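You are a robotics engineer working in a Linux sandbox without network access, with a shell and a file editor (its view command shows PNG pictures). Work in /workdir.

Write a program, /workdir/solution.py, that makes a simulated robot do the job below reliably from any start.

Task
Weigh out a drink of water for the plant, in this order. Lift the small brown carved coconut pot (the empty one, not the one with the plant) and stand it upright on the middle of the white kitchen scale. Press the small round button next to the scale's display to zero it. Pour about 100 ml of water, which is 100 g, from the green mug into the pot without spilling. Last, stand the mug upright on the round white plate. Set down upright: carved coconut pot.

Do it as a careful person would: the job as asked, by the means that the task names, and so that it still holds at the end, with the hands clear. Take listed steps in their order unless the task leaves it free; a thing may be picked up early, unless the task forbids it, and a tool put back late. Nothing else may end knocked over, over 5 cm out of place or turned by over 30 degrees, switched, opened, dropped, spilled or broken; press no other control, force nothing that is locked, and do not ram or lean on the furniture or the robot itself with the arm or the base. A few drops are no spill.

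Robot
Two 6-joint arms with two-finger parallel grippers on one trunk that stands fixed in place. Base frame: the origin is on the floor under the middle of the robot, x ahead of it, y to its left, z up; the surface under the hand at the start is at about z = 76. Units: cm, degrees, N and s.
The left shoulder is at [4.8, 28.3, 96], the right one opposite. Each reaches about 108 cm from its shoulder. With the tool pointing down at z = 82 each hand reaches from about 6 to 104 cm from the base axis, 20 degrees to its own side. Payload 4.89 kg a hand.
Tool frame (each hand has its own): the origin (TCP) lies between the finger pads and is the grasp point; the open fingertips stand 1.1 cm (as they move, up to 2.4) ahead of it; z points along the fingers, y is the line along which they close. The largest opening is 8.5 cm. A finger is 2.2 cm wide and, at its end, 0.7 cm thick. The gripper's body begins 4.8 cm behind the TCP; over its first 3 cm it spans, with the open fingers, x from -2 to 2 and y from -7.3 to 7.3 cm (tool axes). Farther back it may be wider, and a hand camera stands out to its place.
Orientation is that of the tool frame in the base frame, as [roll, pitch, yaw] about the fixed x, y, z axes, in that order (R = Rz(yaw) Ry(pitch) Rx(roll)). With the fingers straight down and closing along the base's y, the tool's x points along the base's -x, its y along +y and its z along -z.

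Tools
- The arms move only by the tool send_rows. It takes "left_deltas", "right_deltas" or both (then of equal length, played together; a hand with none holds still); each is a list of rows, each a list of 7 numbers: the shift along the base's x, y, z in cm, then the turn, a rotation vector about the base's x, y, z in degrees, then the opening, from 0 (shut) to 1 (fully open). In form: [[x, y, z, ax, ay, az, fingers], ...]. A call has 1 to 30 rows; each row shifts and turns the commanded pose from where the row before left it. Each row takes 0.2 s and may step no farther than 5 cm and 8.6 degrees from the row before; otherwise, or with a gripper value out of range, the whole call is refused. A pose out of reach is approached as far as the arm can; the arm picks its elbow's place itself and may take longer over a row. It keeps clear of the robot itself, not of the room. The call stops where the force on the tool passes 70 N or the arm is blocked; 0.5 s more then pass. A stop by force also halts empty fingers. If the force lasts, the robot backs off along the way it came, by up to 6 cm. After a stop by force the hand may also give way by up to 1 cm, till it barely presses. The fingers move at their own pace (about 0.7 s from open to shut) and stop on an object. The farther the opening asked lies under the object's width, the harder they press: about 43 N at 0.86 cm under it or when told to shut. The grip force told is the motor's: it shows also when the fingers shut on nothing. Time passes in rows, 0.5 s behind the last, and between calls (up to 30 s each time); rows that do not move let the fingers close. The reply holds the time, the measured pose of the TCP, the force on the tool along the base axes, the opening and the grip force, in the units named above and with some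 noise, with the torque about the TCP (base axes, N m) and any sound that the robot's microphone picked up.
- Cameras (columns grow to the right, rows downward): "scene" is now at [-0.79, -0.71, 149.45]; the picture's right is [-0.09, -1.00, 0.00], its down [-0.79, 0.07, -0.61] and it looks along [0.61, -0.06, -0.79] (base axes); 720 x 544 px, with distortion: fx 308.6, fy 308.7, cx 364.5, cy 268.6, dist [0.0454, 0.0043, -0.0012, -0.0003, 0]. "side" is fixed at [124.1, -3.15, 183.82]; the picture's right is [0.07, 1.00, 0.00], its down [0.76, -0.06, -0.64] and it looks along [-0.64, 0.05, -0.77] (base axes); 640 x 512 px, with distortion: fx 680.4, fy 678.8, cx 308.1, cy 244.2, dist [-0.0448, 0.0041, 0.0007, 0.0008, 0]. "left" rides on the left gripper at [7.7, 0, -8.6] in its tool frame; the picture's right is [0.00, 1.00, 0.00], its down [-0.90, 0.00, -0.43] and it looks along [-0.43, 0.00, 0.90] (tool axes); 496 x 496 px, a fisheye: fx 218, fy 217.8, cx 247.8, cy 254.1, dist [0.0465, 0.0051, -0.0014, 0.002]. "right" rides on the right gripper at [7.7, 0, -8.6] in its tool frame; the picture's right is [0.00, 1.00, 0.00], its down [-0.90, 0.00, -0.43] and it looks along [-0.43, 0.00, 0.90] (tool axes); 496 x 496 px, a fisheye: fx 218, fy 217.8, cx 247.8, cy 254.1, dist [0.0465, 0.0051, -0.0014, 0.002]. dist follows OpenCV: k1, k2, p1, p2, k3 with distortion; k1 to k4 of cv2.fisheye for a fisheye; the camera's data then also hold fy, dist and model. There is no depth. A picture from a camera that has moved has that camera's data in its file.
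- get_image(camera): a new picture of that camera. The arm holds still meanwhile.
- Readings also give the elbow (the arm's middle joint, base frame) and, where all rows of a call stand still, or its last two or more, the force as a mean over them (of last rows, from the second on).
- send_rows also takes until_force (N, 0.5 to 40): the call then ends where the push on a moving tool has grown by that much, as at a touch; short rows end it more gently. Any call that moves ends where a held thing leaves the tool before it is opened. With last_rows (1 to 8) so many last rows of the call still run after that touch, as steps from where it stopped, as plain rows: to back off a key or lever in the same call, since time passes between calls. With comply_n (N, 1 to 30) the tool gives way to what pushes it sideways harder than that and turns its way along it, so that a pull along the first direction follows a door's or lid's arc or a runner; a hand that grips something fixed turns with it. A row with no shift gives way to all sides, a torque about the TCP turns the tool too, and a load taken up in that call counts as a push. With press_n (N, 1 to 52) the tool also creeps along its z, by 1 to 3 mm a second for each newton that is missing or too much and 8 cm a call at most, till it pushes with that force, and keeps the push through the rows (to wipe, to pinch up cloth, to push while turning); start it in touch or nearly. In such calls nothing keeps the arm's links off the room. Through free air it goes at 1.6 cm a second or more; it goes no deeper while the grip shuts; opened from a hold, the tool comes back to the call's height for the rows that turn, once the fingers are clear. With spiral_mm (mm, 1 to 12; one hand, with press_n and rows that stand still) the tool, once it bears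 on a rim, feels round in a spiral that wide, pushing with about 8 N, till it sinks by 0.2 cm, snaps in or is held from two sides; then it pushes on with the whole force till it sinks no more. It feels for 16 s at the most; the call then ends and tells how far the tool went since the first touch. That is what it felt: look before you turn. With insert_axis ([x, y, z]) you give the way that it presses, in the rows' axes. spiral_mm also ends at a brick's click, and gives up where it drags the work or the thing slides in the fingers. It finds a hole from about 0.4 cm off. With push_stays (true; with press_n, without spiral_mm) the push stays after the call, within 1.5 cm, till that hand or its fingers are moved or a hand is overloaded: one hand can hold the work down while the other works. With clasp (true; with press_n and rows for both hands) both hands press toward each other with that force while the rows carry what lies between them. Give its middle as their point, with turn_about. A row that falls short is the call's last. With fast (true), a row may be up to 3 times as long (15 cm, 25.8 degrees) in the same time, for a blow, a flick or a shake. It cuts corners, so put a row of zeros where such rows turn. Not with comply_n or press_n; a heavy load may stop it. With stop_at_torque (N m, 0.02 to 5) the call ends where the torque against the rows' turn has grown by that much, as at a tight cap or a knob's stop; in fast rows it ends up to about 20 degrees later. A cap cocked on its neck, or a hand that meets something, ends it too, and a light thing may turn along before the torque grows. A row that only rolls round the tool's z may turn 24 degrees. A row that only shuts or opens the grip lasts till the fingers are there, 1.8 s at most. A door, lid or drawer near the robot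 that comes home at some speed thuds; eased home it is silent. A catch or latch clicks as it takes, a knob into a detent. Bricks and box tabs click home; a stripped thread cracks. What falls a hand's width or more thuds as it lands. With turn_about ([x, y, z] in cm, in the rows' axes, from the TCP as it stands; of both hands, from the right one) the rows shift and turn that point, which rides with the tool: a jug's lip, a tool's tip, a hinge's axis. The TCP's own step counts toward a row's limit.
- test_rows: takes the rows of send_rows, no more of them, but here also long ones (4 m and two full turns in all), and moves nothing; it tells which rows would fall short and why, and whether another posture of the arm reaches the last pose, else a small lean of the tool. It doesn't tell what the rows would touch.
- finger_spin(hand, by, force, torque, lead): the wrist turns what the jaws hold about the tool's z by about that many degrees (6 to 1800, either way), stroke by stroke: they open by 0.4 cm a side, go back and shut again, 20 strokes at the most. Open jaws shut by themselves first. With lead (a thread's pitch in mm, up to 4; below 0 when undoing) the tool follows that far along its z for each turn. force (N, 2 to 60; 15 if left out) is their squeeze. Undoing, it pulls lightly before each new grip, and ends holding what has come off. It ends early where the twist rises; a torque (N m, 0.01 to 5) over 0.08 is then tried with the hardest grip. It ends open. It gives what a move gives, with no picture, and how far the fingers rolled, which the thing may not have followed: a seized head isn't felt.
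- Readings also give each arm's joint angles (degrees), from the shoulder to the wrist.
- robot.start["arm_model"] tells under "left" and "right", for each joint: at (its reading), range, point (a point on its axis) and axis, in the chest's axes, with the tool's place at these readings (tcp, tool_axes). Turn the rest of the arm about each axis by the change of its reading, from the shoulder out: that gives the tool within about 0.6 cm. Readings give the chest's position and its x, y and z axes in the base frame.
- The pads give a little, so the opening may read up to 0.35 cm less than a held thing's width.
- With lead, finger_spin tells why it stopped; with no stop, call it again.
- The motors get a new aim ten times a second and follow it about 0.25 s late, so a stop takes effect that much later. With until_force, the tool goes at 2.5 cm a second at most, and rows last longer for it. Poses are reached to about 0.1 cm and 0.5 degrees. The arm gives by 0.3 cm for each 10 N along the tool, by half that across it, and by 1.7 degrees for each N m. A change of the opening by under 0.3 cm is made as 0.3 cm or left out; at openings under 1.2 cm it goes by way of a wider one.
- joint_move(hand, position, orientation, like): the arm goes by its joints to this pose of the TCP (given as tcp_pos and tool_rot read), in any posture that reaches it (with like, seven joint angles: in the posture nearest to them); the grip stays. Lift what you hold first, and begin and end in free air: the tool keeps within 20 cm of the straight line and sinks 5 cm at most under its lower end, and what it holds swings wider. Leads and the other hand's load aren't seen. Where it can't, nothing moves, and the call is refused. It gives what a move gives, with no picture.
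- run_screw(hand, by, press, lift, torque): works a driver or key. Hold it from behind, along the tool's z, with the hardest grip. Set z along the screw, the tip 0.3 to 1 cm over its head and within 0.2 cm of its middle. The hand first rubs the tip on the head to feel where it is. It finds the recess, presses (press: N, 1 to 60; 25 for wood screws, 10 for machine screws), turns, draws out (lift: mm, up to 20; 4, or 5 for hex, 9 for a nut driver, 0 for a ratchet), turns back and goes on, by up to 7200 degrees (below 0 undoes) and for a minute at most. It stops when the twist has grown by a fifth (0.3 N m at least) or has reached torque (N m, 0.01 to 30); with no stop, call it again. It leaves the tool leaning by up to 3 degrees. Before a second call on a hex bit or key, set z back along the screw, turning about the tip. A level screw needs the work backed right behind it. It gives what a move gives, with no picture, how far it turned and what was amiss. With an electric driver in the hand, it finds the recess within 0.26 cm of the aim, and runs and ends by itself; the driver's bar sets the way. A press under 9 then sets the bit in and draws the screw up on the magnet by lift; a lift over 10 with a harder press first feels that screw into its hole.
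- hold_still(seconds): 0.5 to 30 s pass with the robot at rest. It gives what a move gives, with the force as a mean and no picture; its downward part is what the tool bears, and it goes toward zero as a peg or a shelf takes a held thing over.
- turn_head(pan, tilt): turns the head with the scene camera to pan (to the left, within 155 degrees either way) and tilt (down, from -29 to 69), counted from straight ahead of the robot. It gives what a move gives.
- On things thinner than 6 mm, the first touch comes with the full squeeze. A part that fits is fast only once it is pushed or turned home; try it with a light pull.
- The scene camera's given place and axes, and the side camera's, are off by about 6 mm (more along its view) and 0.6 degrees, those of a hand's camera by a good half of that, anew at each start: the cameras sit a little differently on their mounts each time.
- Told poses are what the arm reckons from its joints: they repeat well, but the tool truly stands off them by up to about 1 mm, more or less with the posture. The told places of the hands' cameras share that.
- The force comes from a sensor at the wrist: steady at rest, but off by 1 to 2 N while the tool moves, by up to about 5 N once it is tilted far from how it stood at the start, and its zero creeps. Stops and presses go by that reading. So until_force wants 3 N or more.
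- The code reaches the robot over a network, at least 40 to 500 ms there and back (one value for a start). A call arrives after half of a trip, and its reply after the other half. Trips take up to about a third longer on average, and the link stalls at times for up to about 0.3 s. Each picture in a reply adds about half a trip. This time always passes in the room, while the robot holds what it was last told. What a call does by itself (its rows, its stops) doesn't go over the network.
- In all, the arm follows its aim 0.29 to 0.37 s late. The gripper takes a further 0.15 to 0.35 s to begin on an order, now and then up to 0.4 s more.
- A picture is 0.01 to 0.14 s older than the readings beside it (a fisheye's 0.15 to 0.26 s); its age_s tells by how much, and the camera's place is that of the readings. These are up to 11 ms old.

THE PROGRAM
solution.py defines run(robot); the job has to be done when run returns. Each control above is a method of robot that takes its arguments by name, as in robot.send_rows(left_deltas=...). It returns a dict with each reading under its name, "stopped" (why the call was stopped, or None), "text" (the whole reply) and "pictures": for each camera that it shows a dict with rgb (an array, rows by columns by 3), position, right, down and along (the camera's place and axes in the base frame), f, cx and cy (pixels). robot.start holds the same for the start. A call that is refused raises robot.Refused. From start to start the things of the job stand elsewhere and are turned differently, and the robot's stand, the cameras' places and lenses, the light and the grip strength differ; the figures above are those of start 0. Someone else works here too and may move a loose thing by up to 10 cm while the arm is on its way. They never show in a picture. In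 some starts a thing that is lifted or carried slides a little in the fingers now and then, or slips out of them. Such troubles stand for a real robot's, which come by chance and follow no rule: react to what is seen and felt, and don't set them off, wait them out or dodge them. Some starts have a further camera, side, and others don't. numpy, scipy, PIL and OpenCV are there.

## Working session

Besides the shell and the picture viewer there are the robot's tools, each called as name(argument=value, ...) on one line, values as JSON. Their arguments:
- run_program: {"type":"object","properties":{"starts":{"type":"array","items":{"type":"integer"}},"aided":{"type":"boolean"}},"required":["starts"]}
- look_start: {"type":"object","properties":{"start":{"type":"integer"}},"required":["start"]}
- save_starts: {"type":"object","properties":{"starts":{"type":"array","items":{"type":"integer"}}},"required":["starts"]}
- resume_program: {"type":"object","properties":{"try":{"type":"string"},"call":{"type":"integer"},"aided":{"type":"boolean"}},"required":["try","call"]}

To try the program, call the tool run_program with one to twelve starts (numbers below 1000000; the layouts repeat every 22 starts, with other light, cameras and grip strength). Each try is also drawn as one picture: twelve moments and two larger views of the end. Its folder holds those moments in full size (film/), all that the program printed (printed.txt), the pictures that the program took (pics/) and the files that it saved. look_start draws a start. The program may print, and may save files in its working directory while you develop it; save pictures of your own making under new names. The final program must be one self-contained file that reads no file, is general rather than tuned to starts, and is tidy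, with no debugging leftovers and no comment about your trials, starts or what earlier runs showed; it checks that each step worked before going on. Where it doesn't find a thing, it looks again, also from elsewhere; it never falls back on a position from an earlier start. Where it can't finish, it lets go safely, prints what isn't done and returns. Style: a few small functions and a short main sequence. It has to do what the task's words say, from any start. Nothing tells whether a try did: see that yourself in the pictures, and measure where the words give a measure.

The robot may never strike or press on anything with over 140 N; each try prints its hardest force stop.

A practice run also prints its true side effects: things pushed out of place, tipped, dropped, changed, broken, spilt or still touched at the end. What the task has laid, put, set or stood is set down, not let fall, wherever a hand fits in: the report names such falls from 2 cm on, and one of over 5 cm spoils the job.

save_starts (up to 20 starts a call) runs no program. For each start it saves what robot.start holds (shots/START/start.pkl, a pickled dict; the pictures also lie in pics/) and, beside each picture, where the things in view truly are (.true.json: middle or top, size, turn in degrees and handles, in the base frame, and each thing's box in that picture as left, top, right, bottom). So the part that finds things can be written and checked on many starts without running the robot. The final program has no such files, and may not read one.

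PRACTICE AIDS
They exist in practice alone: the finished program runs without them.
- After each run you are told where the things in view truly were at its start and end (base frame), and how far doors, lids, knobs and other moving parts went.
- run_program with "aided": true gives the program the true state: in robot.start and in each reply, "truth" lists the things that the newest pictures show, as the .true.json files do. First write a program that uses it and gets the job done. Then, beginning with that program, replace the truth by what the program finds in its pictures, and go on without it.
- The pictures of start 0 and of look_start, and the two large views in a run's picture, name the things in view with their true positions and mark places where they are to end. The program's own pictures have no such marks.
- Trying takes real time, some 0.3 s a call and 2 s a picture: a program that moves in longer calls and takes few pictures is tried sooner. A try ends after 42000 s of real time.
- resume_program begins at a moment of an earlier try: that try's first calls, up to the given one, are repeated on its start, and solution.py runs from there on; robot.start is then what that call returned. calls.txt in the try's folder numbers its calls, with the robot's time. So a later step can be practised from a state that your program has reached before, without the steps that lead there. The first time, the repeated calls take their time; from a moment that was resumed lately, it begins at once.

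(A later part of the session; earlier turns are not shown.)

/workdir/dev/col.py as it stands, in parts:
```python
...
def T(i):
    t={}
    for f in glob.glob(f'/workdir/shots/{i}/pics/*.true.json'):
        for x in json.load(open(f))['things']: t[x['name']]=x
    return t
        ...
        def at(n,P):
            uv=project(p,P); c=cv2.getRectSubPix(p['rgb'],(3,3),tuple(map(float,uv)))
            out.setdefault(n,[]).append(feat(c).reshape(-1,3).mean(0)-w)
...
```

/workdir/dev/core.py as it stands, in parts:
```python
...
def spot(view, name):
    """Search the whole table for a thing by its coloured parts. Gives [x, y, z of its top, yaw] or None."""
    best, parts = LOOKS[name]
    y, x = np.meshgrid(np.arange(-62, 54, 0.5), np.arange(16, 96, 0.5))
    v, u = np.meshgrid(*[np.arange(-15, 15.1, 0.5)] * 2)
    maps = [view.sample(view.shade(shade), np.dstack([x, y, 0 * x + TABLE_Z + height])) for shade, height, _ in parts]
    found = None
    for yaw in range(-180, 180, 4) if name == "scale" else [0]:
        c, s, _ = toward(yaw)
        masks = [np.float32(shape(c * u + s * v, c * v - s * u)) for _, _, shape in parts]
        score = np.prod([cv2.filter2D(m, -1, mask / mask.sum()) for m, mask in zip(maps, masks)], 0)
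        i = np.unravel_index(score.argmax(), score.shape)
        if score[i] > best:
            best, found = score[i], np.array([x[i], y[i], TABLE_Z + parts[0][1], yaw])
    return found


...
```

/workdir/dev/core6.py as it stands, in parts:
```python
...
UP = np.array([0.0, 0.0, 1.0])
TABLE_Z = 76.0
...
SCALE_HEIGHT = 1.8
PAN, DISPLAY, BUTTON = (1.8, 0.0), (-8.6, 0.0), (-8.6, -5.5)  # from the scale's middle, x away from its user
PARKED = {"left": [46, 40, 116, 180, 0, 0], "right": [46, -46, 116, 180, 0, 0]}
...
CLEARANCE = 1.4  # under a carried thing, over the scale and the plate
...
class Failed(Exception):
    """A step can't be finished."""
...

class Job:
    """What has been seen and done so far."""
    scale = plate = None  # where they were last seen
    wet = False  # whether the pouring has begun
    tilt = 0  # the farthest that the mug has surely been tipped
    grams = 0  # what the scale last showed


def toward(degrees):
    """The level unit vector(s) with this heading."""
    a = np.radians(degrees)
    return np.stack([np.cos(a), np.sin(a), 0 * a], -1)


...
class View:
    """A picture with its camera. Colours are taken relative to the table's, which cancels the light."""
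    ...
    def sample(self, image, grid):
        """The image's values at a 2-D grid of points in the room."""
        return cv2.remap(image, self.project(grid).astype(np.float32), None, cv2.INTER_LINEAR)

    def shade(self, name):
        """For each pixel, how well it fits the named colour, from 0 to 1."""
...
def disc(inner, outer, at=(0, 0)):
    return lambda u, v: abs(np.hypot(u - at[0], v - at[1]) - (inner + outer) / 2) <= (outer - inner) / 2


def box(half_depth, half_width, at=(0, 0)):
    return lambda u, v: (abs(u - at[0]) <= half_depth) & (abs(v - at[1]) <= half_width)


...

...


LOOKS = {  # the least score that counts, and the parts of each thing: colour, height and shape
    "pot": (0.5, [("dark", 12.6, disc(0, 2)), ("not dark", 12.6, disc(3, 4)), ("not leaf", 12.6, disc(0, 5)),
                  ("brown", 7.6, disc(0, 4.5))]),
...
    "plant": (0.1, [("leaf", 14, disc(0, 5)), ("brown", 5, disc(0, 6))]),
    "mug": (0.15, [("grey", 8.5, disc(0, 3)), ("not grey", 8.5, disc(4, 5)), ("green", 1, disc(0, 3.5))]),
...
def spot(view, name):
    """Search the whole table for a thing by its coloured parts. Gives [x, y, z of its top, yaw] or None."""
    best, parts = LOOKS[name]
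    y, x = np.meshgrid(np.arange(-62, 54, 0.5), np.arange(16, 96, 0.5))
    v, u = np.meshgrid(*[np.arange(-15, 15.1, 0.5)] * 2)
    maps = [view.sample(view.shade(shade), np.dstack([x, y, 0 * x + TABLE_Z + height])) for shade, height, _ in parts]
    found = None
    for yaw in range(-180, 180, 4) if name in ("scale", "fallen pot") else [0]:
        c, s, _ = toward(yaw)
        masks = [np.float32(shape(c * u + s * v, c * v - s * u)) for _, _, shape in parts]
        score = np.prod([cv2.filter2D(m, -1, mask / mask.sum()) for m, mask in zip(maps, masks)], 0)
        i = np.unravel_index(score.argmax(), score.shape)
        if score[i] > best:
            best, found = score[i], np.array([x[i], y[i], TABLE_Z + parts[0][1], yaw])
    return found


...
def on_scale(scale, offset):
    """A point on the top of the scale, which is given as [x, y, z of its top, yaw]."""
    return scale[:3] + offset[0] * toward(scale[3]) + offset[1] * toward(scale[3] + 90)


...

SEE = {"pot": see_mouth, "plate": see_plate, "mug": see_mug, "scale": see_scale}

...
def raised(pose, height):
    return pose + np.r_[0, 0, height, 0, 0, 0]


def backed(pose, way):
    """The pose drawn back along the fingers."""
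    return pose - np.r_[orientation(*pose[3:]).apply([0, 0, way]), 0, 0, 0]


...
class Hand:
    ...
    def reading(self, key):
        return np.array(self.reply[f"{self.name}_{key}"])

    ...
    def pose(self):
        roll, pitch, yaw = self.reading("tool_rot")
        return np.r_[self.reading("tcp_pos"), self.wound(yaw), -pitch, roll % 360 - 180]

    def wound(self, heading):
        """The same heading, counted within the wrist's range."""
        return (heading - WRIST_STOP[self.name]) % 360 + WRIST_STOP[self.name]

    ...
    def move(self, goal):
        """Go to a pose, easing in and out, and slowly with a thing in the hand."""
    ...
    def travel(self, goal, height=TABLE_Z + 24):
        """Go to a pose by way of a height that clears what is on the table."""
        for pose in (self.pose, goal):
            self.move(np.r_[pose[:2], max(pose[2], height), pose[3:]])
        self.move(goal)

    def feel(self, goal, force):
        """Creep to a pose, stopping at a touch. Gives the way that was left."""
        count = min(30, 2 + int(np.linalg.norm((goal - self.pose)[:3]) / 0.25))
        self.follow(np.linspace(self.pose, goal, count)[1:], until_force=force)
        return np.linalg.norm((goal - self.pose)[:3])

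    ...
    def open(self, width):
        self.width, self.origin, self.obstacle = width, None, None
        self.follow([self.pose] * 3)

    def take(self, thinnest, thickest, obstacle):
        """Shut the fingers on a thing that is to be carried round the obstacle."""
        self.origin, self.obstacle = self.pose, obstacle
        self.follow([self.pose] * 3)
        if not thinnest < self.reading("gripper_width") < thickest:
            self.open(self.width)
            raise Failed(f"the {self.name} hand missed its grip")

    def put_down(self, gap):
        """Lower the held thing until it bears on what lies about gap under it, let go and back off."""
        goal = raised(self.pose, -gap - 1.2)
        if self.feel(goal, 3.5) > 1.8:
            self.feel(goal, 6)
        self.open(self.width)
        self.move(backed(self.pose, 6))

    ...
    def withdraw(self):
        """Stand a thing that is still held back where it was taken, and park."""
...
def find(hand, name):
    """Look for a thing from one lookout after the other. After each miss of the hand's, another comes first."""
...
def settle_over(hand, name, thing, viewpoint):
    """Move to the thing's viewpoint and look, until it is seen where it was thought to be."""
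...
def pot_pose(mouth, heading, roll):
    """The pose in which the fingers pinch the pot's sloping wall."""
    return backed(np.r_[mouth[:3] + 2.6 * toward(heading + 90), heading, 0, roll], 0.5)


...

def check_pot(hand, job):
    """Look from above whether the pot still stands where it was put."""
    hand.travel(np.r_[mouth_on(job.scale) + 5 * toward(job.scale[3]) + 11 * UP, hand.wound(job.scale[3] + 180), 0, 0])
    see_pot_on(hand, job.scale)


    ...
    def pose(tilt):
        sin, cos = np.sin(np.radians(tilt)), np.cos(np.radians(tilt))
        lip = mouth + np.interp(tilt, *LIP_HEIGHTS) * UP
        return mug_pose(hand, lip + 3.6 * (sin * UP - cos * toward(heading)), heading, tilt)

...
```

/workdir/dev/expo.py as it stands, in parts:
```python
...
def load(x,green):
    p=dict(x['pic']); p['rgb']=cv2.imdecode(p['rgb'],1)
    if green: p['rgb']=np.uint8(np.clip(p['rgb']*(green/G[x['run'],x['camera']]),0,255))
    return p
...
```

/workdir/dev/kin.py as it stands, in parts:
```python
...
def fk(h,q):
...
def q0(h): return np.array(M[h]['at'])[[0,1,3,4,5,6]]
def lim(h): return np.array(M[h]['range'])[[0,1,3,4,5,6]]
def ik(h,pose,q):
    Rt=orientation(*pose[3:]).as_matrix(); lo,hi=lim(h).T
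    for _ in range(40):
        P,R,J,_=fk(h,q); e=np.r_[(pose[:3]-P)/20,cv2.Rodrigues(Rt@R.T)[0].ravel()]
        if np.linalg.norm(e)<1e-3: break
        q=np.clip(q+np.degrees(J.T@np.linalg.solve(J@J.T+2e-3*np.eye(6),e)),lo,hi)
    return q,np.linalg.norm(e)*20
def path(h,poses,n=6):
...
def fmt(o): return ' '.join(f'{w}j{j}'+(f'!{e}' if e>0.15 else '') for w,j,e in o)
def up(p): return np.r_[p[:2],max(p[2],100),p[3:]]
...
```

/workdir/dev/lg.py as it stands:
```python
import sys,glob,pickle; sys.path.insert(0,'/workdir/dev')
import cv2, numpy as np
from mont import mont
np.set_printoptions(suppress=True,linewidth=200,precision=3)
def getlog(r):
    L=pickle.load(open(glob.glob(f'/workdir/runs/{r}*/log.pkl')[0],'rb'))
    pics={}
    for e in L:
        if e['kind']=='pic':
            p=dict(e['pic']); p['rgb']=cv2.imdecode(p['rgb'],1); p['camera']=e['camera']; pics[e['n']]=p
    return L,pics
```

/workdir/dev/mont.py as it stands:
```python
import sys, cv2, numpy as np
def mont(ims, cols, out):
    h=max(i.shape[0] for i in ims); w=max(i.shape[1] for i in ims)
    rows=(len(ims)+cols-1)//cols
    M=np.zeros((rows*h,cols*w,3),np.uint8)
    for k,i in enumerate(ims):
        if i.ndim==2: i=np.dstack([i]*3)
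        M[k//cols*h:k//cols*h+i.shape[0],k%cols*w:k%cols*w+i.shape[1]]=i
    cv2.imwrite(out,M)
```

View /tmp/f.png

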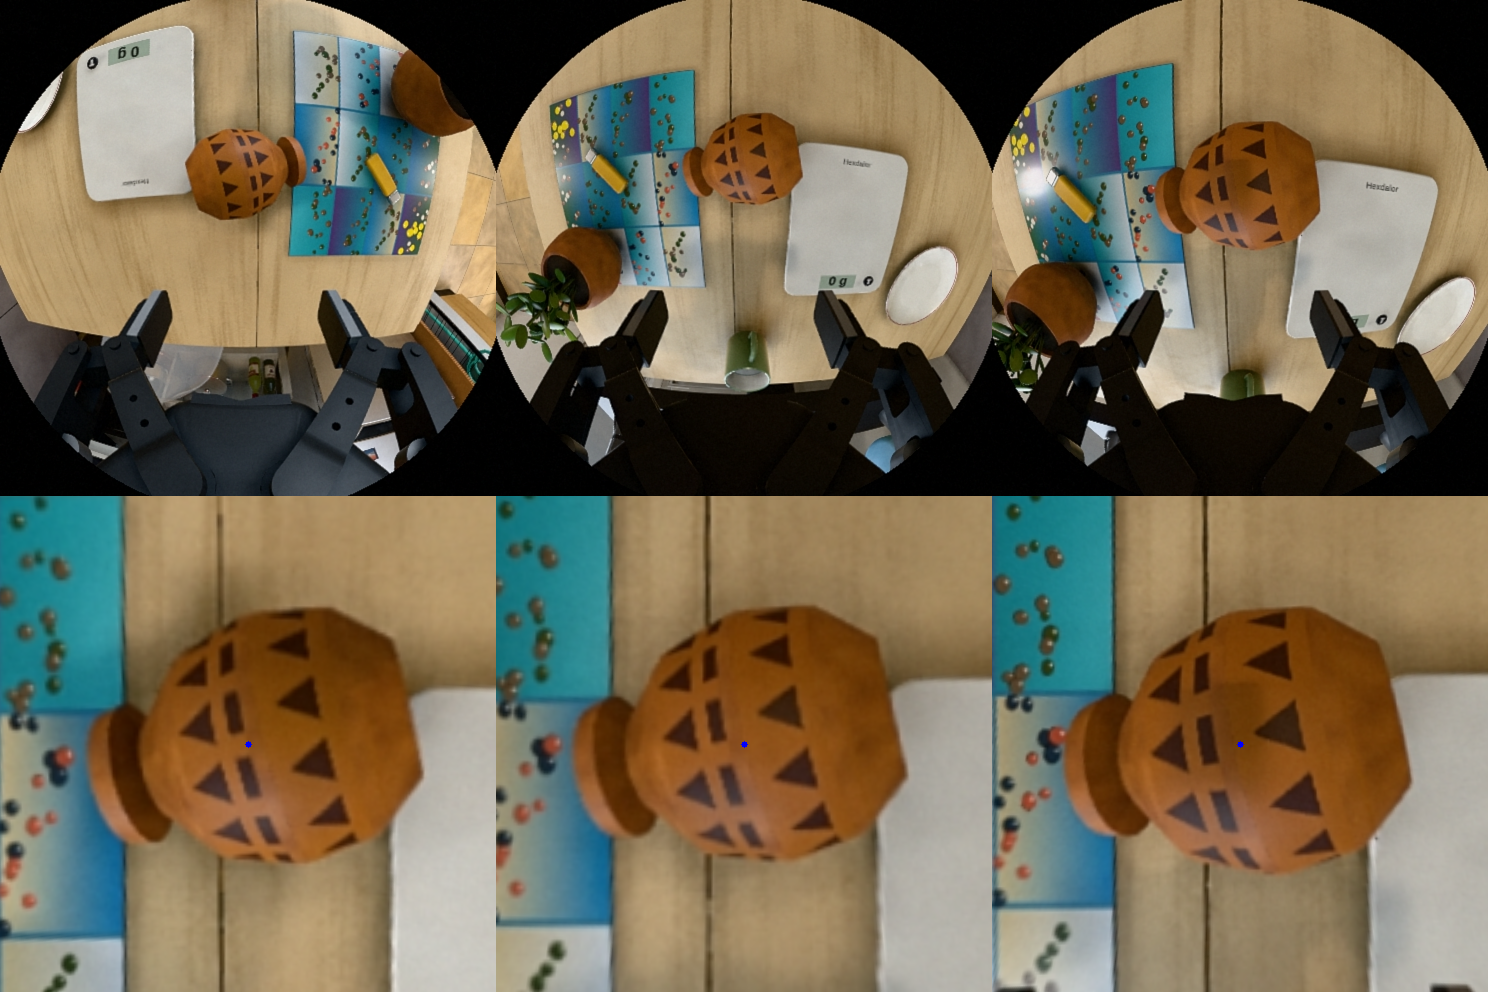

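```bash
cd /workdir; cmp solution.py dev/core.py && echo same; cp dev/core.py dev/core6.py; python3 - <<'E'
p='/workdir/dev/core6.py'; s=open(p).read()
s=s.replace('''    "plant": (0.1,''','''    "fallen pot": (0.15, [("brown", 4, disc(0, 4.5, (6, 0))), ("brown", 4, box(1, 2.3, (-0.5, 0))),
                          ("not brown", 4, round_foot), ("not leaf", 14, disc(0, 5, (6, 0)))]),
    "plant": (0.1,''')
s=s.replace('''LOOKS = {''','''def round_foot(u, v):
    return box(2, 4.5, (-1, 0))(u, v) & ~box(1.5, 3, (0, 0))(u, v)


LOOKS = {''')
s=s.replace('''if name == "scale" else [0]''','''if name in ("scale", "fallen pot") else [0]''')
open(p,'w').write(s)
E
cd dev; cat > t_fallen.py <<'E'
import sys,pickle,glob,cv2,numpy as np
import core6 as C
from core6 import *
from mont import mont
np.set_printoptions(suppress=True,precision=2)
def score(view,at,name="fallen pot"):
    v,u=np.meshgrid(*[np.arange(-15,15.1,.5)]*2); g=at[:3]*[1,1,0]+u[...,None]*toward(at[3])+v[...,None]*toward(at[3]+90)
    return np.array([view.sample(view.shade(s),g+(TABLE_Z+h)*UP)[sh(u,v)].mean() for s,h,sh in LOOKS[name][1]])
def tile(view,at,c):
    y,x=np.meshgrid(np.linspace(12,-12,240),np.linspace(12,-12,240)); g=np.dstack([x+c[0],y+c[1],0*x+80])
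    im=view.sample(view.picture['rgb'],g)[...,::-1].copy()
    if at is not None:
        q=lambda p:(int(120-10*(p[1]-c[1])),int(120-10*(p[0]-c[0])))
        cv2.line(im,q(at[:3]),q(at[:3]+9*toward(at[3])),(255,255,255),1); cv2.line(im,q(at[:3]+4*toward(at[3]+90)),q(at[:3]-4*toward(at[3]+90)),(0,255,0),1)
    return im
if __name__=='__main__':
    ims=[]
    for f in sys.argv[1:]:
        for p,t in pickle.load(open(f,'rb')):
            v=View(p); r=spot(v,'fallen pot'); c=np.array(t['centre'])
            print(r, None if r is None else (score(v,r), r[:2]+4.66*toward(r[3])[:2]-c[:2]), 'standing:', spot(v,'pot')); ims.append(tile(v,r,c))
    mont(ims,8,'/tmp/f.png')
E
python3 t_fallen.py ../runs/041_start163/fallen.pkl
cat > reach_f2.py <<'E'
from kin import *
for pan in ([61.8,-5],[66.8,-5],[66.8,-10],[66.8,-15],[71.8,-20],[61.8,-15]):
  for hd in (90,105,120):
    row=[]
    for d in (40,180,280,380):
        g=np.array([76,12,79.5,d,0,0.]); a=np.r_[pan,83,d,0,0]; b=np.r_[pan,83,hd,0,0]; c=np.r_[pan,80,hd,60,0]
        o=path('right',[up(g),g,a,b,c,backed(c,6),backed(c,11),up(backed(c,11)),np.r_[PARKED['right']]],5); row.append(fmt(o[1:2]+o[4:]))
    print(pan,hd,row[0],'|',row[3])
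E
python3 reach_f2.py
```

```text
same
[  79.     8.5   80.  -180. ] (array([0.99, 0.94, 0.9 , 1.  ], dtype=float32), array([ 1.04, -1.1 ])) standing: None
[ 72.  14.  80. -76.] (array([0.97, 0.93, 0.99, 1.  ], dtype=float32), array([-0.17, -0.12])) standing: None
[ 72.5  14.5  80.  -76. ] (array([0.97, 0.95, 0.98, 1.  ], dtype=float32), array([0.33, 0.38])) standing: None
[ 72.  15.  80. -72.] (array([0.97, 0.86, 0.98, 1.  ], dtype=float32), array([0.14, 0.97])) standing: None
[61.8, -5] 90 6j5 53j2 51j2 50j2 51j2 63j2 | 3j5 53j2 51j2 50j2 51j2 63j2
[61.8, -5] 105 6j5 63j2 64j2 65j2 68j2 63j2 | 3j5 63j2 64j2 65j2 68j2 63j2
[61.8, -5] 120 6j5 65j1 65j1 66j1 67j2 63j2 | 3j5 65j1 65j1 66j1 67j2 63j2
[66.8, -5] 90 6j5 62j2 59j2 59j2 59j2 63j2 | 3j5 62j2 59j2 59j2 59j2 63j2
[66.8, -5] 105 6j5 64j1 65j1 68j1 71j1 63j2 | 3j5 64j1 65j1 68j1 71j1 63j2
[66.8, -5] 120 6j5 59j1 60j1 60j1 54j2 58j2 | 3j5 59j1 60j1 60j1 54j2 58j2
[66.8, -10] 90 6j5 60j2 59j2 59j2 60j2 63j2 | 3j5 60j2 59j2 59j2 60j2 63j2
[66.8, -10] 105 6j5 66j1 66j1 68j1 72j1 63j2 | 3j5 66j1 66j1 68j1 72j1 63j2
[66.8, -10] 120 6j5 61j1 61j1 60j1 54j2 59j2 | 3j5 61j1 61j1 60j1 54j2 59j2
[66.8, -15] 90 6j5 59j2 58j2 59j2 61j2 63j2 | 3j5 59j2 58j2 59j2 61j2 63j2
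[66.8, -15] 105 6j5 67j1 67j1 69j1 72j1 63j2 | 3j5 67j1 67j1 69j1 72j1 63j2
[66.8, -15] 120 6j5 61j1 61j1 60j1 54j2 58j2 | 3j5 61j1 61j1 60j1 54j2 58j2
[71.8, -20] 90 6j5 66j1 67j1 69j2 72j2 63j2 | 3j5 66j1 67j1 69j2 72j2 63j2
[71.8, -20] 105 6j5 62j1 62j1 63j1 62j2 61j2 | 3j5 62j1 62j1 63j1 62j2 61j2
[71.8, -20] 120 6j5 56j1 55j1 47j2 35j2 47j2 | 3j5 56j1 55j1 47j2 35j2 47j2
[61.8, -15] 90 6j5 50j2 50j2 50j2 52j2 63j2 | 3j5 50j2 50j2 50j2 52j2 63j2
[61.8, -15] 105 6j5 59j2 62j2 66j2 70j2 63j2 | 3j5 59j2 62j2 66j2 70j2 63j2
[61.8, -15] 120 6j5 63j2 67j1 67j1 66j2 63j2 | 3j5 63j2 67j1 67j1 66j2 63j2
```

```bash
cd /workdir; python3 - <<'E'
p='/workdir/dev/core6.py'; s=open(p).read()
s=s.replace('''("brown", 4, box(1, 2.3, (-0.5, 0)))''','''("brown", 4, box(1.3, 2.7, (-0.5, 0)))''')
s=s.replace('''return box(2, 4.5, (-1, 0))(u, v) & ~box(1.5, 3, (0, 0))(u, v)''','''return box(2, 4.5, (-1.5, 0))(u, v) & ~box(1.9, 3)(u, v)''')
s=s.replace('''SEE = {"pot": see_mouth, "plate": see_plate, "mug": see_mug, "scale": see_scale}''',
'''SEE = {"pot": see_mouth, "plate": see_plate, "mug": see_mug, "scale": see_scale,
       "fallen pot": lambda view, guess: spot(view, "fallen pot")}''')
s=s.replace('''class Job:''','''class PotFallen(Exception):
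    """The pot lies on its side."""


class Job:''')
s=s.replace('''def check_pot(hand, job):''','''def right_pot(hand, job):
    """Take the fallen pot by its foot and turn it up over the scale, far enough for it to rock upright."""
    def above(foot):
        return np.r_[foot[:3] - 7.7 * toward(foot[3]) + 20 * UP, hand.wound(foot[3]), 0, 0]

    foot, plant, mug = (find(hand, name) for name in ("fallen pot", "plant", "mug"))
    hand.open(8.5)
    hand.travel(above(foot))
    foot = settle_over(hand, "fallen pot", foot, above)
    grip = np.r_[foot[:3] - 0.4 * UP, hand.pose[3:]]
    hand.travel(raised(grip, 7))
    if hand.feel(grip, 4) > 1:
        raise Failed("the fingers didn't get round the pot's foot")
    hand.take(4, 6.5, mug)
    hand.move(raised(grip, SCALE_HEIGHT + CLEARANCE))
    over = on_scale(job.scale, PAN) + (CLEARANCE + 3.6) * UP
    for angles in (grip[3:], (95, 0, 0), (95, 62, 0)):
        hand.move(np.r_[over, angles])
    hand.put_down(CLEARANCE + 1.6)


def check_pot(hand, job):''')
open(p,'w').write(s)
E
cat > dev/drv12.py <<'E'

import pickle
OUT = []
def pot(r):
    t = r["truth"]; t = t["things"] if isinstance(t, dict) else t
    p = [x for x in t if x["name"] == "carved coconut bowl"]
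    return p and p[0]
def brief(p): return p and (p["centre"], p["tilt"])
def spy(hand):
    follow = hand.follow
    def f(poses, **o):
        follow(poses, **o); r = hand.robot.get_image(camera="side" if "side" in hand.robot.start["pictures"] else "scene")
        print(hand.pose.round(1), hand.reading("gripper_width"), hand.reading("contact_force"), (hand.reply["stopped"] or "")[:70], brief(pot(r)))
    hand.follow = f
def run(robot):
    np.set_printoptions(suppress=True, precision=2)
    hand, job = Hand(robot, "right"), Job()
    job.scale = find(hand, "scale"); spy(hand)
    try:
        right_pot(hand, job)
    except Failed as e:
        print("FAILED", e)
    hand.withdraw()
E
cat dev/core6.py dev/drv12.py > solution.py
```

```text
(no output)
```

resume_program(try="034_start163", call=75, aided=true)

```text
start 163: the program ran to its end; ended at 140 s after 18 calls; force stops 0; side effects: coconut lantern tipped; picture: runs/042_start163/film.png
truly, at the start (base frame, cm): carved coconut bowl middle [63.8, 20.2, 82.3], turned -180.0 degrees; kitchen scale pan top [66.8, -5.0, 77.8], turned -90.0 degrees; kitchen scale tare button middle [56.4, -10.5, 77.9], slid to -0.0 (shut 0.0, open 0.2); mug middle [42.8, 8.7, 80.3], turned -9.0 degrees; dessert plate middle [53.7, -24.8, 77.0], turned -177.0 degrees; jade plant middle [61.0, 32.5, 85.4], turned -180.0 degrees; kitchen scale middle [65.0, -5.0, 76.9], turned -90.0 degrees
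truly, at the end (base frame, cm): carved coconut bowl middle [73.3, 9.6, 80.2], turned -173.0 degrees; kitchen scale pan top [66.8, -5.0, 77.8], turned -90.0 degrees; kitchen scale tare button middle [56.4, -10.5, 77.9], slid to -0.0 (shut 0.0, open 0.2); mug middle [42.8, 8.7, 80.3], turned -9.0 degrees; dessert plate middle [53.7, -24.8, 77.0], turned -177.0 degrees; jade plant middle [61.0, 32.5, 85.4], turned -180.0 degrees
truly, parts that move: kitchen scale tare button slides from 0 (shut) to 2 (open) mm: -0 at the start, -0 to -0 on the way, -0 at the end
[ 46.  -46.  115.9 180.1  -0.    0. ] 8.53 [ 0.  -0.3 -0.2]  ([73.3, 9.6, 80.2], 76)
[ 81.5   1.3 101.9 180.2  -0.1   0. ] 8.53 [-0.1  0.  -0.7]  ([73.3, 9.6, 80.2], 76)
FAILED the right hand was stopped on its way
[ 81.5   1.3 102.  180.1  -0.1   0. ] 8.53 [-0.3 -0.3  0.1]  ([73.3, 9.6, 80.2], 76)
[ 81.4   1.2 102.5 180.1  -0.3  -0.1] 8.53 [ 0.2 -0.1 -0.1]  ([73.3, 9.6, 80.2], 76)
[ 46.  -46.  116.  180.1  -0.3  -0.1] 8.53 [0.1 0.1 0.4]  ([73.3, 9.6, 80.2], 76)
```

```bash
cd /workdir; cp dev/core.py solution.py; ls -d runs/*_start163 | tail -1
```

```text
runs/042_start163
```

```bash
cd /workdir/dev; cat > reach_f3.py <<'E'
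from kin import *
from col import T
lay=sorted({(*T(i)['kitchen scale pan']['top'][:2],*T(i)['jade plant']['centre'][:2]) for i in range(22)}); print(lay)
mugs=np.array([T(i)['mug']['centre'][:2] for i in range(22)]); print(mugs.min(0),mugs.max(0))
for px,py,lx,ly in lay:
  for hd in (225,240,255,270):
    q=q0('left'); cur=np.array(PARKED['left'],float); out=[]
    b=np.r_[px,py,83,hd,0,0]; c=np.r_[px,py,80,hd,60,0]; worst=99; low=999; err=0; mg=999
    for p in [np.r_[px,py,100,hd,0,0],b,c,backed(c,6),backed(c,11),up(backed(c,11))]:
        for s in np.linspace(cur,p,6)[1:]:
            q,e=ik('left',s,q); P,R,J,pts=fk('left',q); err=max(err,e); lo,hi=lim('left').T; mg=min(mg,np.minimum(q-lo,hi-q).min())
            chain=np.vstack([np.linspace(a,b_,12) for a,b_ in zip([*pts[2:]],[*pts[3:],P])])
            d=np.hypot(np.maximum(np.hypot(chain[:,0]-lx,chain[:,1]-ly)-6,0),np.maximum(chain[:,2]-94.4,0)); worst=min(worst,d.min()); low=min(low,pts[2:,2].min())
        cur=p
    print((px,py),hd,'plant gap (axis) %.1f  lowest joint %.1f  err %.1f margin %.0f'%(worst,low,err,mg))
E
python3 reach_f3.py
```

```text
[(61.8, -5.0, 56.0, 32.5), (66.8, -15.0, 61.0, 22.5), (66.8, -10.0, 61.0, 27.5), (66.8, -5.0, 61.0, 32.5)]
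[ 30.  -16.9] [48.8 11.4]
(61.8, -5.0) 225 plant gap (axis) 10.5  lowest joint 87.1  err 0.0 margin 37
(61.8, -5.0) 240 plant gap (axis) 5.5  lowest joint 87.1  err 0.0 margin 61
(61.8, -5.0) 255 plant gap (axis) 0.0  lowest joint 87.1  err 0.0 margin 63
(61.8, -5.0) 270 plant gap (axis) 0.0  lowest joint 87.1  err 0.0 margin 54
(66.8, -15.0) 225 plant gap (axis) 6.8  lowest joint 87.1  err 16.6 margin 0
(66.8, -15.0) 240 plant gap (axis) 4.2  lowest joint 87.1  err 0.0 margin 35
(66.8, -15.0) 255 plant gap (axis) 0.0  lowest joint 87.1  err 0.0 margin 35
(66.8, -15.0) 270 plant gap (axis) 0.0  lowest joint 87.0  err 0.0 margin 35
(66.8, -10.0) 225 plant gap (axis) 8.6  lowest joint 87.1  err 8.5 margin 0
(66.8, -10.0) 240 plant gap (axis) 4.7  lowest joint 87.1  err 0.0 margin 47
(66.8, -10.0) 255 plant gap (axis) 0.0  lowest joint 87.1  err 0.0 margin 47
(66.8, -10.0) 270 plant gap (axis) 0.0  lowest joint 87.1  err 0.0 margin 47
(66.8, -5.0) 225 plant gap (axis) 9.5  lowest joint 87.1  err 0.0 margin 4
(66.8, -5.0) 240 plant gap (axis) 5.3  lowest joint 87.1  err 0.0 margin 52
(66.8, -5.0) 255 plant gap (axis) 0.0  lowest joint 87.1  err 0.0 margin 56
(66.8, -5.0) 270 plant gap (axis) 0.0  lowest joint 87.1  err 0.0 margin 56
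```

```bash
cd /workdir; python3 - <<'E'
p='/workdir/dev/core6.py'; s=open(p).read()
s=s.replace('''np.r_[foot[:3] - 7.7 * toward(foot[3]) + 20 * UP, hand.wound(foot[3]), 0, 0]''','''np.r_[foot[:3] - 7.7 * toward(70) + 17 * UP, 70, 0, 0]''')
s=s.replace('''    foot, plant, mug = (find(hand, name) for name in ("fallen pot", "plant", "mug"))
''','''    foot, mug = find(hand, "fallen pot"), find(hand, "mug")
''')
s=s.replace('''    grip = np.r_[foot[:3] - 0.4 * UP, hand.pose[3:]]
    hand.travel(raised(grip, 7))
''','''    grip = np.r_[foot[:3] - 0.4 * UP, hand.wound(foot[3]), 0, 0]
    hand.move(raised(grip, 9))
''')
open(p,'w').write(s)
E
cat dev/core6.py dev/drv12.py > solution.py
```

```text
(no output)
```

resume_program(try="034_start163", call=75, aided=true)

```text
start 163: the program ran to its end; ended at 193 s after 50 calls; force stops 0; side effects: none; picture: runs/043_start163/film.png
truly, at the start (base frame, cm): carved coconut bowl middle [63.8, 20.2, 82.3], turned -180.0 degrees; kitchen scale pan top [66.8, -5.0, 77.8], turned -90.0 degrees; kitchen scale tare button middle [56.4, -10.5, 77.9], slid to -0.0 (shut 0.0, open 0.2); mug middle [42.8, 8.7, 80.3], turned -9.0 degrees; dessert plate middle [53.7, -24.8, 77.0], turned -177.0 degrees; jade plant middle [61.0, 32.5, 85.4], turned -180.0 degrees; kitchen scale middle [65.0, -5.0, 76.9], turned -90.0 degrees
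truly, at the end (base frame, cm): carved coconut bowl middle [65.8, -4.6, 83.7], turned -19.0 degrees; kitchen scale pan top [65.5, -8.6, 77.8], turned -107.0 degrees; kitchen scale tare button middle [54.0, -10.9, 77.9], slid to -0.0 (shut 0.0, open 0.2); mug middle [42.8, 8.7, 80.3], turned -9.0 degrees; dessert plate middle [53.7, -24.8, 77.0], turned -177.0 degrees; jade plant middle [61.0, 32.5, 85.4], turned -180.0 degrees
truly, parts that move: kitchen scale tare button slides from 0 (shut) to 2 (open) mm: -0 at the start, -0 to -0 on the way, -0 at the end
[ 46.  -46.  115.9 180.1  -0.    0. ] 8.53 [ 0.  -0.3 -0.3]  ([73.3, 9.6, 80.2], 76)
[ 76.3   0.8 100.   70.   -0.3   0.1] 8.53 [0.1 0.  0.2]  ([73.3, 9.6, 80.2], 76)
[76.4  0.8 97.  70.1  0.3 -0.2] 8.53 [0.  0.3 0.5]  ([73.3, 9.6, 80.2], 76)
[69.8  7.2 97.  70.1  0.1  0.2] 8.53 [ 0.1 -0.4  0.4]  ([73.3, 9.6, 80.2], 76)
[69.9  6.8 97.  70.1  0.1  0.2] 8.53 [ 0.1  0.5 -0.5]  ([73.3, 9.6, 80.2], 76)
[ 72.5  14.1  88.7 279.6  -0.   -0.5] 8.53 [ 0.  -0.1  0.6]  ([73.3, 9.6, 80.2], 76)
[ 72.5  14.1  79.7 280.    0.1   0. ] 8.53 [-0.1 -0.1  0.5]  ([73.3, 9.6, 80.2], 76)
[ 72.5  14.1  79.8 280.   -0.2   0.1] 5.58 [-0.3 -0.1  0.4]  ([73.4, 9.5, 80.2], 76)
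[ 72.5  14.   82.8 280.1   0.1   0. ] 5.58 [ 0.  -0.3 -1.5]  ([73.5, 9.4, 80.7], 100)
[ 65.9  -5.   83.  280.3   0.4   0.4] 5.47 [1.2 2.6 3.4]  ([67.1, -9.5, 82.4], 86)
[65.7 -5.1 82.7 94.8 -0.1  0.2] 5.47 [-1.5 -2.3  4.5]  ([65.0, -0.5, 82.3], 83)
[65.9 -5.  82.8 94.1 61.6  0.3] 5.47 [ 0.7 -0.3 -3. ]  ([65.4, -2.4, 86.6], 22)
[65.9 -4.9 80.4 94.1 61.5  0.2] 5.47 [ 0.8 -0.7 -0.7] stopped in row 11 (right hand): the force on the tool changed by as mu ([65.4, -2.3, 84.3], 22)
[65.9 -4.9 80.4 94.3 61.9  0. ] 5.51 [ 1.   0.2 -1.3] stopped in row 3 (right hand): the force on the tool changed by as muc ([65.4, -2.4, 84.3], 22)
[65.9 -4.9 80.4 94.3 62.   0. ] 8.53 [ 0.7 -0.3 -1.6]  ([65.7, -4.3, 83.8], 3)
[ 66.3 -10.2  83.2  94.3  62.    0. ] 8.53 [ 0.8  0.1 -1.5]  ([65.8, -4.6, 83.7], 0)
[ 66.3 -10.2  83.2  94.3  61.9   0. ] 8.53 [ 0.8 -0.2 -1.6]  ([65.8, -4.6, 83.7], 0)
[ 66.6 -14.6  85.6  94.3  62.    0. ] 8.53 [ 0.4  0.  -0.8]  ([65.8, -4.6, 83.7], 0)
[ 66.6 -14.6 100.   94.3  61.9   0. ] 8.53 [ 0.2  0.1 -1.2]  ([65.8, -4.6, 83.7], 0)
[ 46.  -46.1 116.  180.   -0.1   0. ] 8.53 [ 0.1  1.2 -0.2]  ([65.8, -4.6, 83.7], 0)
```

```bash
cd /workdir; cp dev/core.py solution.py; r=$(ls -d runs/*_start163 | tail -1); echo $r; cat > /tmp/sides.py <<'E'
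import sys,glob,cv2,os
sys.path.insert(0,'/workdir/dev')
from mont import mont
r=sys.argv[1]; ims=[]
for f in sorted(glob.glob(r+'/pics/*_side.png'))[-int(sys.argv[2]):]:
    im=cv2.imread(f)[130:490,140:560].copy(); cv2.putText(im,os.path.basename(f)[:3],(4,20),0,0.7,(0,0,255),2); ims.append(im)
mont(ims,4,'/tmp/f.png')
E
python3 /tmp/sides.py $r 12
```

```text
runs/043_start163Traceback (most recent call last):
  File "/tmp/sides.py", line 7, in <module>
    mont(ims,4,'/tmp/f.png')
    ~~~~^^^^^^^^^^^^^^^^^^^^
  File "/workdir/dev/mont.py", line 3, in mont
    h=max(i.shape[0] for i in ims); w=max(i.shape[1] for i in ims)
ValueError: max() iterable argument is empty
```

View /tmp/f.png

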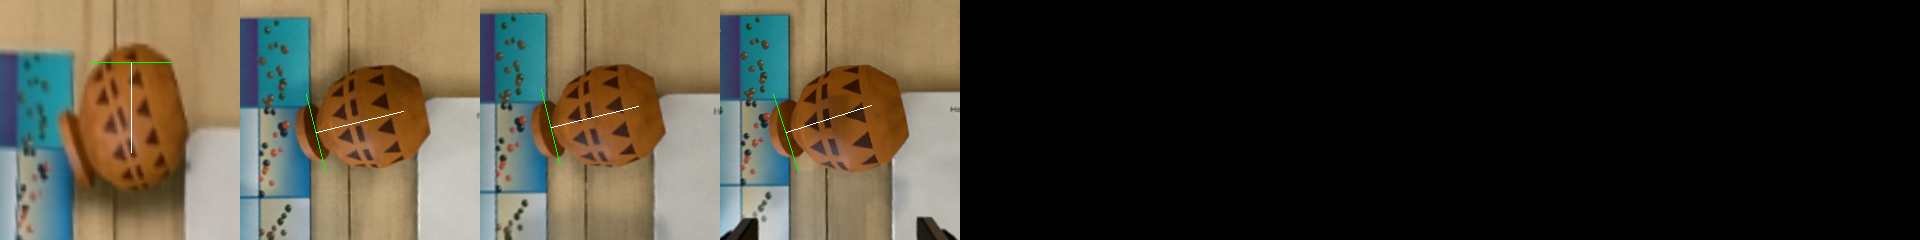

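```bash
cd /workdir; python3 - <<'E'
p='/workdir/dev/core6.py'; s=open(p).read()
old=s[s.index("    hand.move(raised(grip, SCALE_HEIGHT + CLEARANCE))"):s.index("def check_pot")]
s=s.replace(old,'''    hand.move(raised(grip, SCALE_HEIGHT + CLEARANCE) + [0, 0, 0, 0, 25, 0])
    for angles in (hand.pose[3:], (95, 25, 0), (95, 70, 0)):
        hand.move(np.r_[on_scale(job.scale, PAN) + (CLEARANCE + 3.6) * UP, angles])
    hand.put_down(CLEARANCE + 1.6)


''')
open(p,'w').write(s)
E
cat > dev/drv13.py <<'E'

import pickle
OUT = []
def truth(r):
    t = r["truth"]; t = t["things"] if isinstance(t, dict) else t
    return {x["name"]: x for x in t}
def run(robot):
    np.set_printoptions(suppress=True, precision=1)
    left, right, job = Hand(robot, "left"), Hand(robot, "right"), Job()
    T = {}
    def state(cam="scene"):
        r = robot.get_image(camera=cam); T.update(truth(r)); p = T["carved coconut bowl"]
        return np.array(p["centre"]), p["tilt"]
    left.travel(PARKED["left"]); right.travel(PARKED["right"]); state()
    pan = np.array(T["kitchen scale pan"]["top"]); job.scale = np.r_[pan - [1.8, 0, 0], 0]
    rng = np.random.default_rng(int(robot.start["pictures"]["scene"]["f"] * 1000))
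    _spot = spot; log = []
    def spy(view, name):
        r = _spot(view, name)
        if name == "fallen pot": OUT.append((view.picture, T["carved coconut bowl"])); log.append("-" if r is None else f"s{r[3]:.0f}")
        return r
    globals()["spot"] = spy
    take, put = right.take, right.put_down
    def take2(*a): take(*a); log.append(f'w{right.reading("gripper_width")} z{right.pose[2]:.1f}')
    def put2(gap): log.append(f'tilt {state("right")[1]}'); put(gap)
    right.take, right.put_down = take2, put2
    try:
        for cycle in range(4):
            left.open(1.9); c, tilt = state(); left.travel(raised(backed(pot_pose(c + 5.9 * UP, 282, 36), 4.5), 3))
            for _ in range(2):
                c, tilt = state("left"); left.move(backed(pot_pose(c + 5.9 * UP, 282, 36), 4.5))
            left.feel(pot_pose(c + 5.9 * UP, 282, 36), 4); left.take(0.2, 1.6, None)
            left.move(pot_pose(np.r_[c[:2], 91], 282, 40)); place = np.r_[pan[0] + rng.uniform(-3, 3), pan[1] + rng.uniform(13, 19)]
            h = rng.uniform(235, 305); left.move(pot_pose(np.r_[place, 91], h, 40)); left.move(pot_pose(np.r_[place + 4 * toward(h + 90)[:2], 87.5], h, 0))
            left.open(3); left.withdraw(); robot.hold_still(seconds=5); c, tilt = state(); text = f"c{cycle} lies {c} {tilt}:"
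            for attempt in range(3):
                if tilt < 20: break
                log.clear()
                try: right_pot(right, job)
                except (Failed, robot.Refused) as e: log.append(f"FAIL {e} {right.pose[:5]}")
                right.withdraw(); c, tilt = state(); text += f" [{' '.join(log)}] -> {c - pan} {tilt};"
            print(text, "scale", np.array(T["kitchen scale pan"]["top"]) - pan)
            if tilt >= 20: break
    except Failed as e:
        print("driver:", e)
    pickle.dump(OUT, open("fallen.pkl", "wb"))
E
cat dev/core6.py dev/drv13.py > solution.py
```

```text
(no output)
```

run_program(starts=[158,159,160,161], aided=true)

```text
start 158: the program ran to its end; ended at 488 s after 236 calls; force stops 0; side effects: coconut lantern tipped; picture: runs/044_start158/film.png
truly, at the start (base frame, cm): carved coconut bowl middle [58.8, 20.2, 82.3], turned 180.0 degrees; kitchen scale pan top [61.8, -5.0, 77.8], turned -90.0 degrees; kitchen scale tare button middle [51.4, -10.5, 77.9], slid to -0.0 (shut 0.0, open 0.2); mug middle [30.0, 8.8, 80.3], turned -46.0 degrees; dessert plate middle [35.4, -34.0, 77.0], turned -88.0 degrees; jade plant middle [56.0, 32.5, 85.4], turned 180.0 degrees; glass table mat middle [65.0, 27.3, 76.2], turned 180.0 degrees; lighter middle [68.6, 28.5, 76.9], turned -138.0 degrees
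truly, at the end (base frame, cm): carved coconut bowl middle [72.5, 8.0, 80.2], turned -148.0 degrees; kitchen scale pan top [61.6, -5.9, 77.8], turned -95.0 degrees; kitchen scale tare button middle [50.8, -10.5, 77.9], slid to -0.0 (shut 0.0, open 0.2); mug middle [30.0, 8.8, 80.3], turned -46.0 degrees; dessert plate middle [35.4, -34.0, 77.0], turned -88.0 degrees; jade plant middle [56.0, 32.5, 85.4], turned 180.0 degrees
truly, parts that move: kitchen scale tare button slides from 0 (shut) to 2 (open) mm: -0 at the start, -0 to -0 on the way, -0 at the end
c0 lies [68.7 15.1 80.6] 70: [s32 s32 s40 w5.52 z79.6 tilt 2] -> [0.2 0.5 5.9] 0; scale [0. 0. 0.]
c1 lies [67.9 12.5 80.2] 76: [s0 s-180 s0 s0 w5.56 z79.5 tilt 39] -> [ 1.3 11.1  2.8] 90; [s92 s100 s100 w5.28 z79.8 tilt 19] -> [ 0.3 -2.4  5.9] 0; scale [-0.1 -0.6  0. ]
c2 lies [67.2  6.5 80.2] 76: [s4 s4 s4 w5.56 z79.8 tilt 37] -> [ 2.  10.7  2.8] 90; [s88 s100 w5.24 z79.8 tilt 20] -> [-14.3 -39.2   5.1] 35; [s152 s-120 s-104 w5.52 z79.7 tilt 34] -> [10.7 13.   2.4] 76; scale [-0.2 -0.9  0. ]

start 159: the program ran to its end; ended at 248 s after 120 calls; force stops 0; side effects: coconut lantern tipped; picture: runs/044_start159/film.png
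truly, at the start (base frame, cm): carved coconut bowl middle [63.8, 10.2, 82.3], turned 180.0 degrees; kitchen scale pan top [66.8, -15.0, 77.8], turned -90.0 degrees; kitchen scale tare button middle [56.4, -20.5, 77.9], slid to -0.0 (shut 0.0, open 0.2); mug middle [40.6, 1.4, 80.3], turned -50.0 degrees; dessert plate middle [35.0, -26.7, 77.0], turned 35.0 degrees; jade plant middle [61.0, 22.5, 85.4], turned 180.0 degrees; kitchen scale middle [65.0, -15.0, 76.9], turned -90.0 degrees
truly, at the end (base frame, cm): carved coconut bowl middle [70.6, 3.8, 80.4], turned 111.0 degrees; kitchen scale pan top [66.8, -15.0, 77.8], turned -90.0 degrees; kitchen scale tare button middle [56.4, -20.5, 77.9], slid to -0.0 (shut 0.0, open 0.2); mug middle [40.6, 1.4, 80.3], turned -50.0 degrees; dessert plate middle [35.0, -26.7, 77.0], turned 35.0 degrees; jade plant middle [61.0, 22.5, 85.4], turned 180.0 degrees
truly, parts that move: kitchen scale tare button slides from 0 (shut) to 2 (open) mm: -0 at the start, -0 to -0 on the way, -0 at the end
c0 lies [71.7  3.9 80.4] 74: [s-180 s12 s12 w5.45 z79.7 FAIL the right hand was stopped on its way [ 67.9 -11.   82.8 370.8  25. ] tilt 90] -> [ 4.3 18.7  2.6] 73; [s16 s16 s16 w5.47 z79.7 FAIL the right hand was stopped on its way [ 68.2  -5.3  82.7 375.6  24.8] tilt 85] -> [ 4.2 18.7  2.6] 73; [s12 s12 s12 w5.47 z79.5 FAIL the right hand was stopped on its way [ 67.7 -10.6  82.8 371.4  25. ] tilt 88] -> [ 3.8 18.8  2.6] 74; scale [0. 0. 0.]

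start 160: the program ran to its end; ended at 549 s after 269 calls; force stops 0; side effects: coconut lantern tipped; picture: runs/044_start160/film.png
truly, at the start (base frame, cm): carved coconut bowl middle [63.8, 10.2, 82.3], turned 180.0 degrees; kitchen scale pan top [66.8, -15.0, 77.8], turned -90.0 degrees; kitchen scale tare button middle [56.4, -20.5, 77.9], slid to -0.0 (shut 0.0, open 0.2); mug middle [40.4, -16.9, 80.3], turned 26.0 degrees; dessert plate middle [47.8, -37.6, 77.0], turned -73.0 degrees; jade plant middle [61.0, 22.5, 85.4], turned 180.0 degrees; kitchen scale middle [65.0, -15.0, 76.9], turned -90.0 degrees
truly, at the end (base frame, cm): carved coconut bowl middle [70.2, -3.5, 80.6], turned -142.0 degrees; kitchen scale pan top [66.8, -15.2, 77.8], turned -91.0 degrees; kitchen scale tare button middle [56.3, -20.6, 77.9], slid to -0.0 (shut 0.0, open 0.2); mug middle [40.4, -16.9, 80.3], turned 26.0 degrees; dessert plate middle [47.8, -37.6, 77.0], turned -73.0 degrees; jade plant middle [61.0, 22.5, 85.4], turned 180.0 degrees
truly, parts that move: kitchen scale tare button slides from 0 (shut) to 2 (open) mm: -0 at the start, -0 to -0 on the way, -0 at the end
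c0 lies [70.3  1.2 80.2] 76: [s-8 s-8 s-12 w5.44 z79.7 tilt 32] -> [-4.9 11.7  2.8] 90; [s88 s80 s80 w5.25 z79.8 tilt 20] -> [ 0.  -2.   5.9] 0; scale [0. 0. 0.]
c1 lies [69.5 -2.5 80.2] 76: [s-12 s-4 s-12 w5.48 z79.8 tilt 35] -> [-9.6 11.7  2.8] 90; [s80 s68 s64 w5.25 z79.8 tilt 19] -> [ 0.2 -2.1  5.9] 0; scale [ 0.  -0.2  0. ]
c2 lies [69.   1.3 80.2] 76: [s-12 s-12 s-12 w5.44 z79.6 tilt 29] -> [-15.9  10.9   2.4] 76; [s76 s88 s88 w5.55 z79.8 tilt 82] -> [-0.6  6.5  4.2] 76; [s92 s92 s100 w5.51 z79.8 tilt 41] -> [ 3.4 11.5  2.8] 90; scale [ 0.  -0.2  0. ]

start 161: the program ran to its end; ended at 454 s after 193 calls; force stops 0; side effects: coconut lantern tipped; picture: runs/044_start161/film.png
truly, at the start (base frame, cm): carved coconut bowl middle [63.8, 15.2, 82.3], turned 180.0 degrees; kitchen scale pan top [66.8, -10.0, 77.8], turned -90.0 degrees; kitchen scale tare button middle [56.4, -15.5, 77.9], slid to -0.0 (shut 0.0, open 0.2); mug middle [31.1, 3.0, 80.3], turned -166.0 degrees; dessert plate middle [39.8, -20.8, 77.0], turned 54.0 degrees; jade plant middle [61.0, 27.5, 85.4], turned 180.0 degrees
truly, at the end (base frame, cm): carved coconut bowl middle [73.4, 6.4, 80.2], turned 78.0 degrees; kitchen scale pan top [66.8, -10.0, 77.8], turned -90.0 degrees; kitchen scale tare button middle [56.4, -15.5, 77.9], slid to -0.0 (shut 0.0, open 0.2); mug middle [31.1, 3.0, 80.3], turned -166.0 degrees; dessert plate middle [39.8, -20.8, 77.0], turned 54.0 degrees; jade plant middle [61.0, 27.5, 85.4], turned 180.0 degrees
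truly, parts that move: kitchen scale tare button slides from 0 (shut) to 2 (open) mm: -0 at the start, -0 to -0 on the way, -0 at the end
c0 lies [74.7  9.8 80.6] 71: [s-172 s48 s44 w5.48 z79.7 tilt 3] -> [0.1 0.6 5.9] 0; scale [0. 0. 0.]
c1 lies [69.6  4.1 80.2] 76: [s-24 s-16 s-16 w5.44 z79.6 tilt 31] -> [0.1 0.  5.9] 0; scale [0. 0. 0.]
c2 lies [73.1  6.9 80.2] 76: [s-180 s24 s32 FAIL the fingers didn't get round the pot's foot [ 69.2   4.7  87.5 382.1  -0. ]] -> [ 6.3 16.9  2.4] 76; [s-180 s24 s20 w5.52 z79.7 FAIL the right hand was stopped on its way [ 69.2   0.2  82.7 379.   24.9] tilt 105] -> [ 6.6 16.4  2.4] 76; [s-168 s12 s24 FAIL the fingers didn't get round the pot's foot [ 69.4   4.7  82.8 382.2  -0. ]] -> [ 6.6 16.4  2.4] 76; scale [0. 0. 0.]
```

```bash
cd /workdir; cp dev/core.py solution.py
```

```text
(no output)
```

```bash
cd /workdir; cmp solution.py runs/034_start163/solution.py && echo "identical to run 034"; grep -nE "truth|pickle|open\(\"|imwrite|print\(" solution.py
```

```text
identical to run 034
744:        print("Done:" if abs(job.grams - WANTED) <= 10 else "Not done:", f"the pot holds {job.grams} g of water.")
746:        print(f"Not done: {', '.join(step.__name__.replace('_', ' ') for step, _ in to_do)}. Reason: {failure}.")
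```

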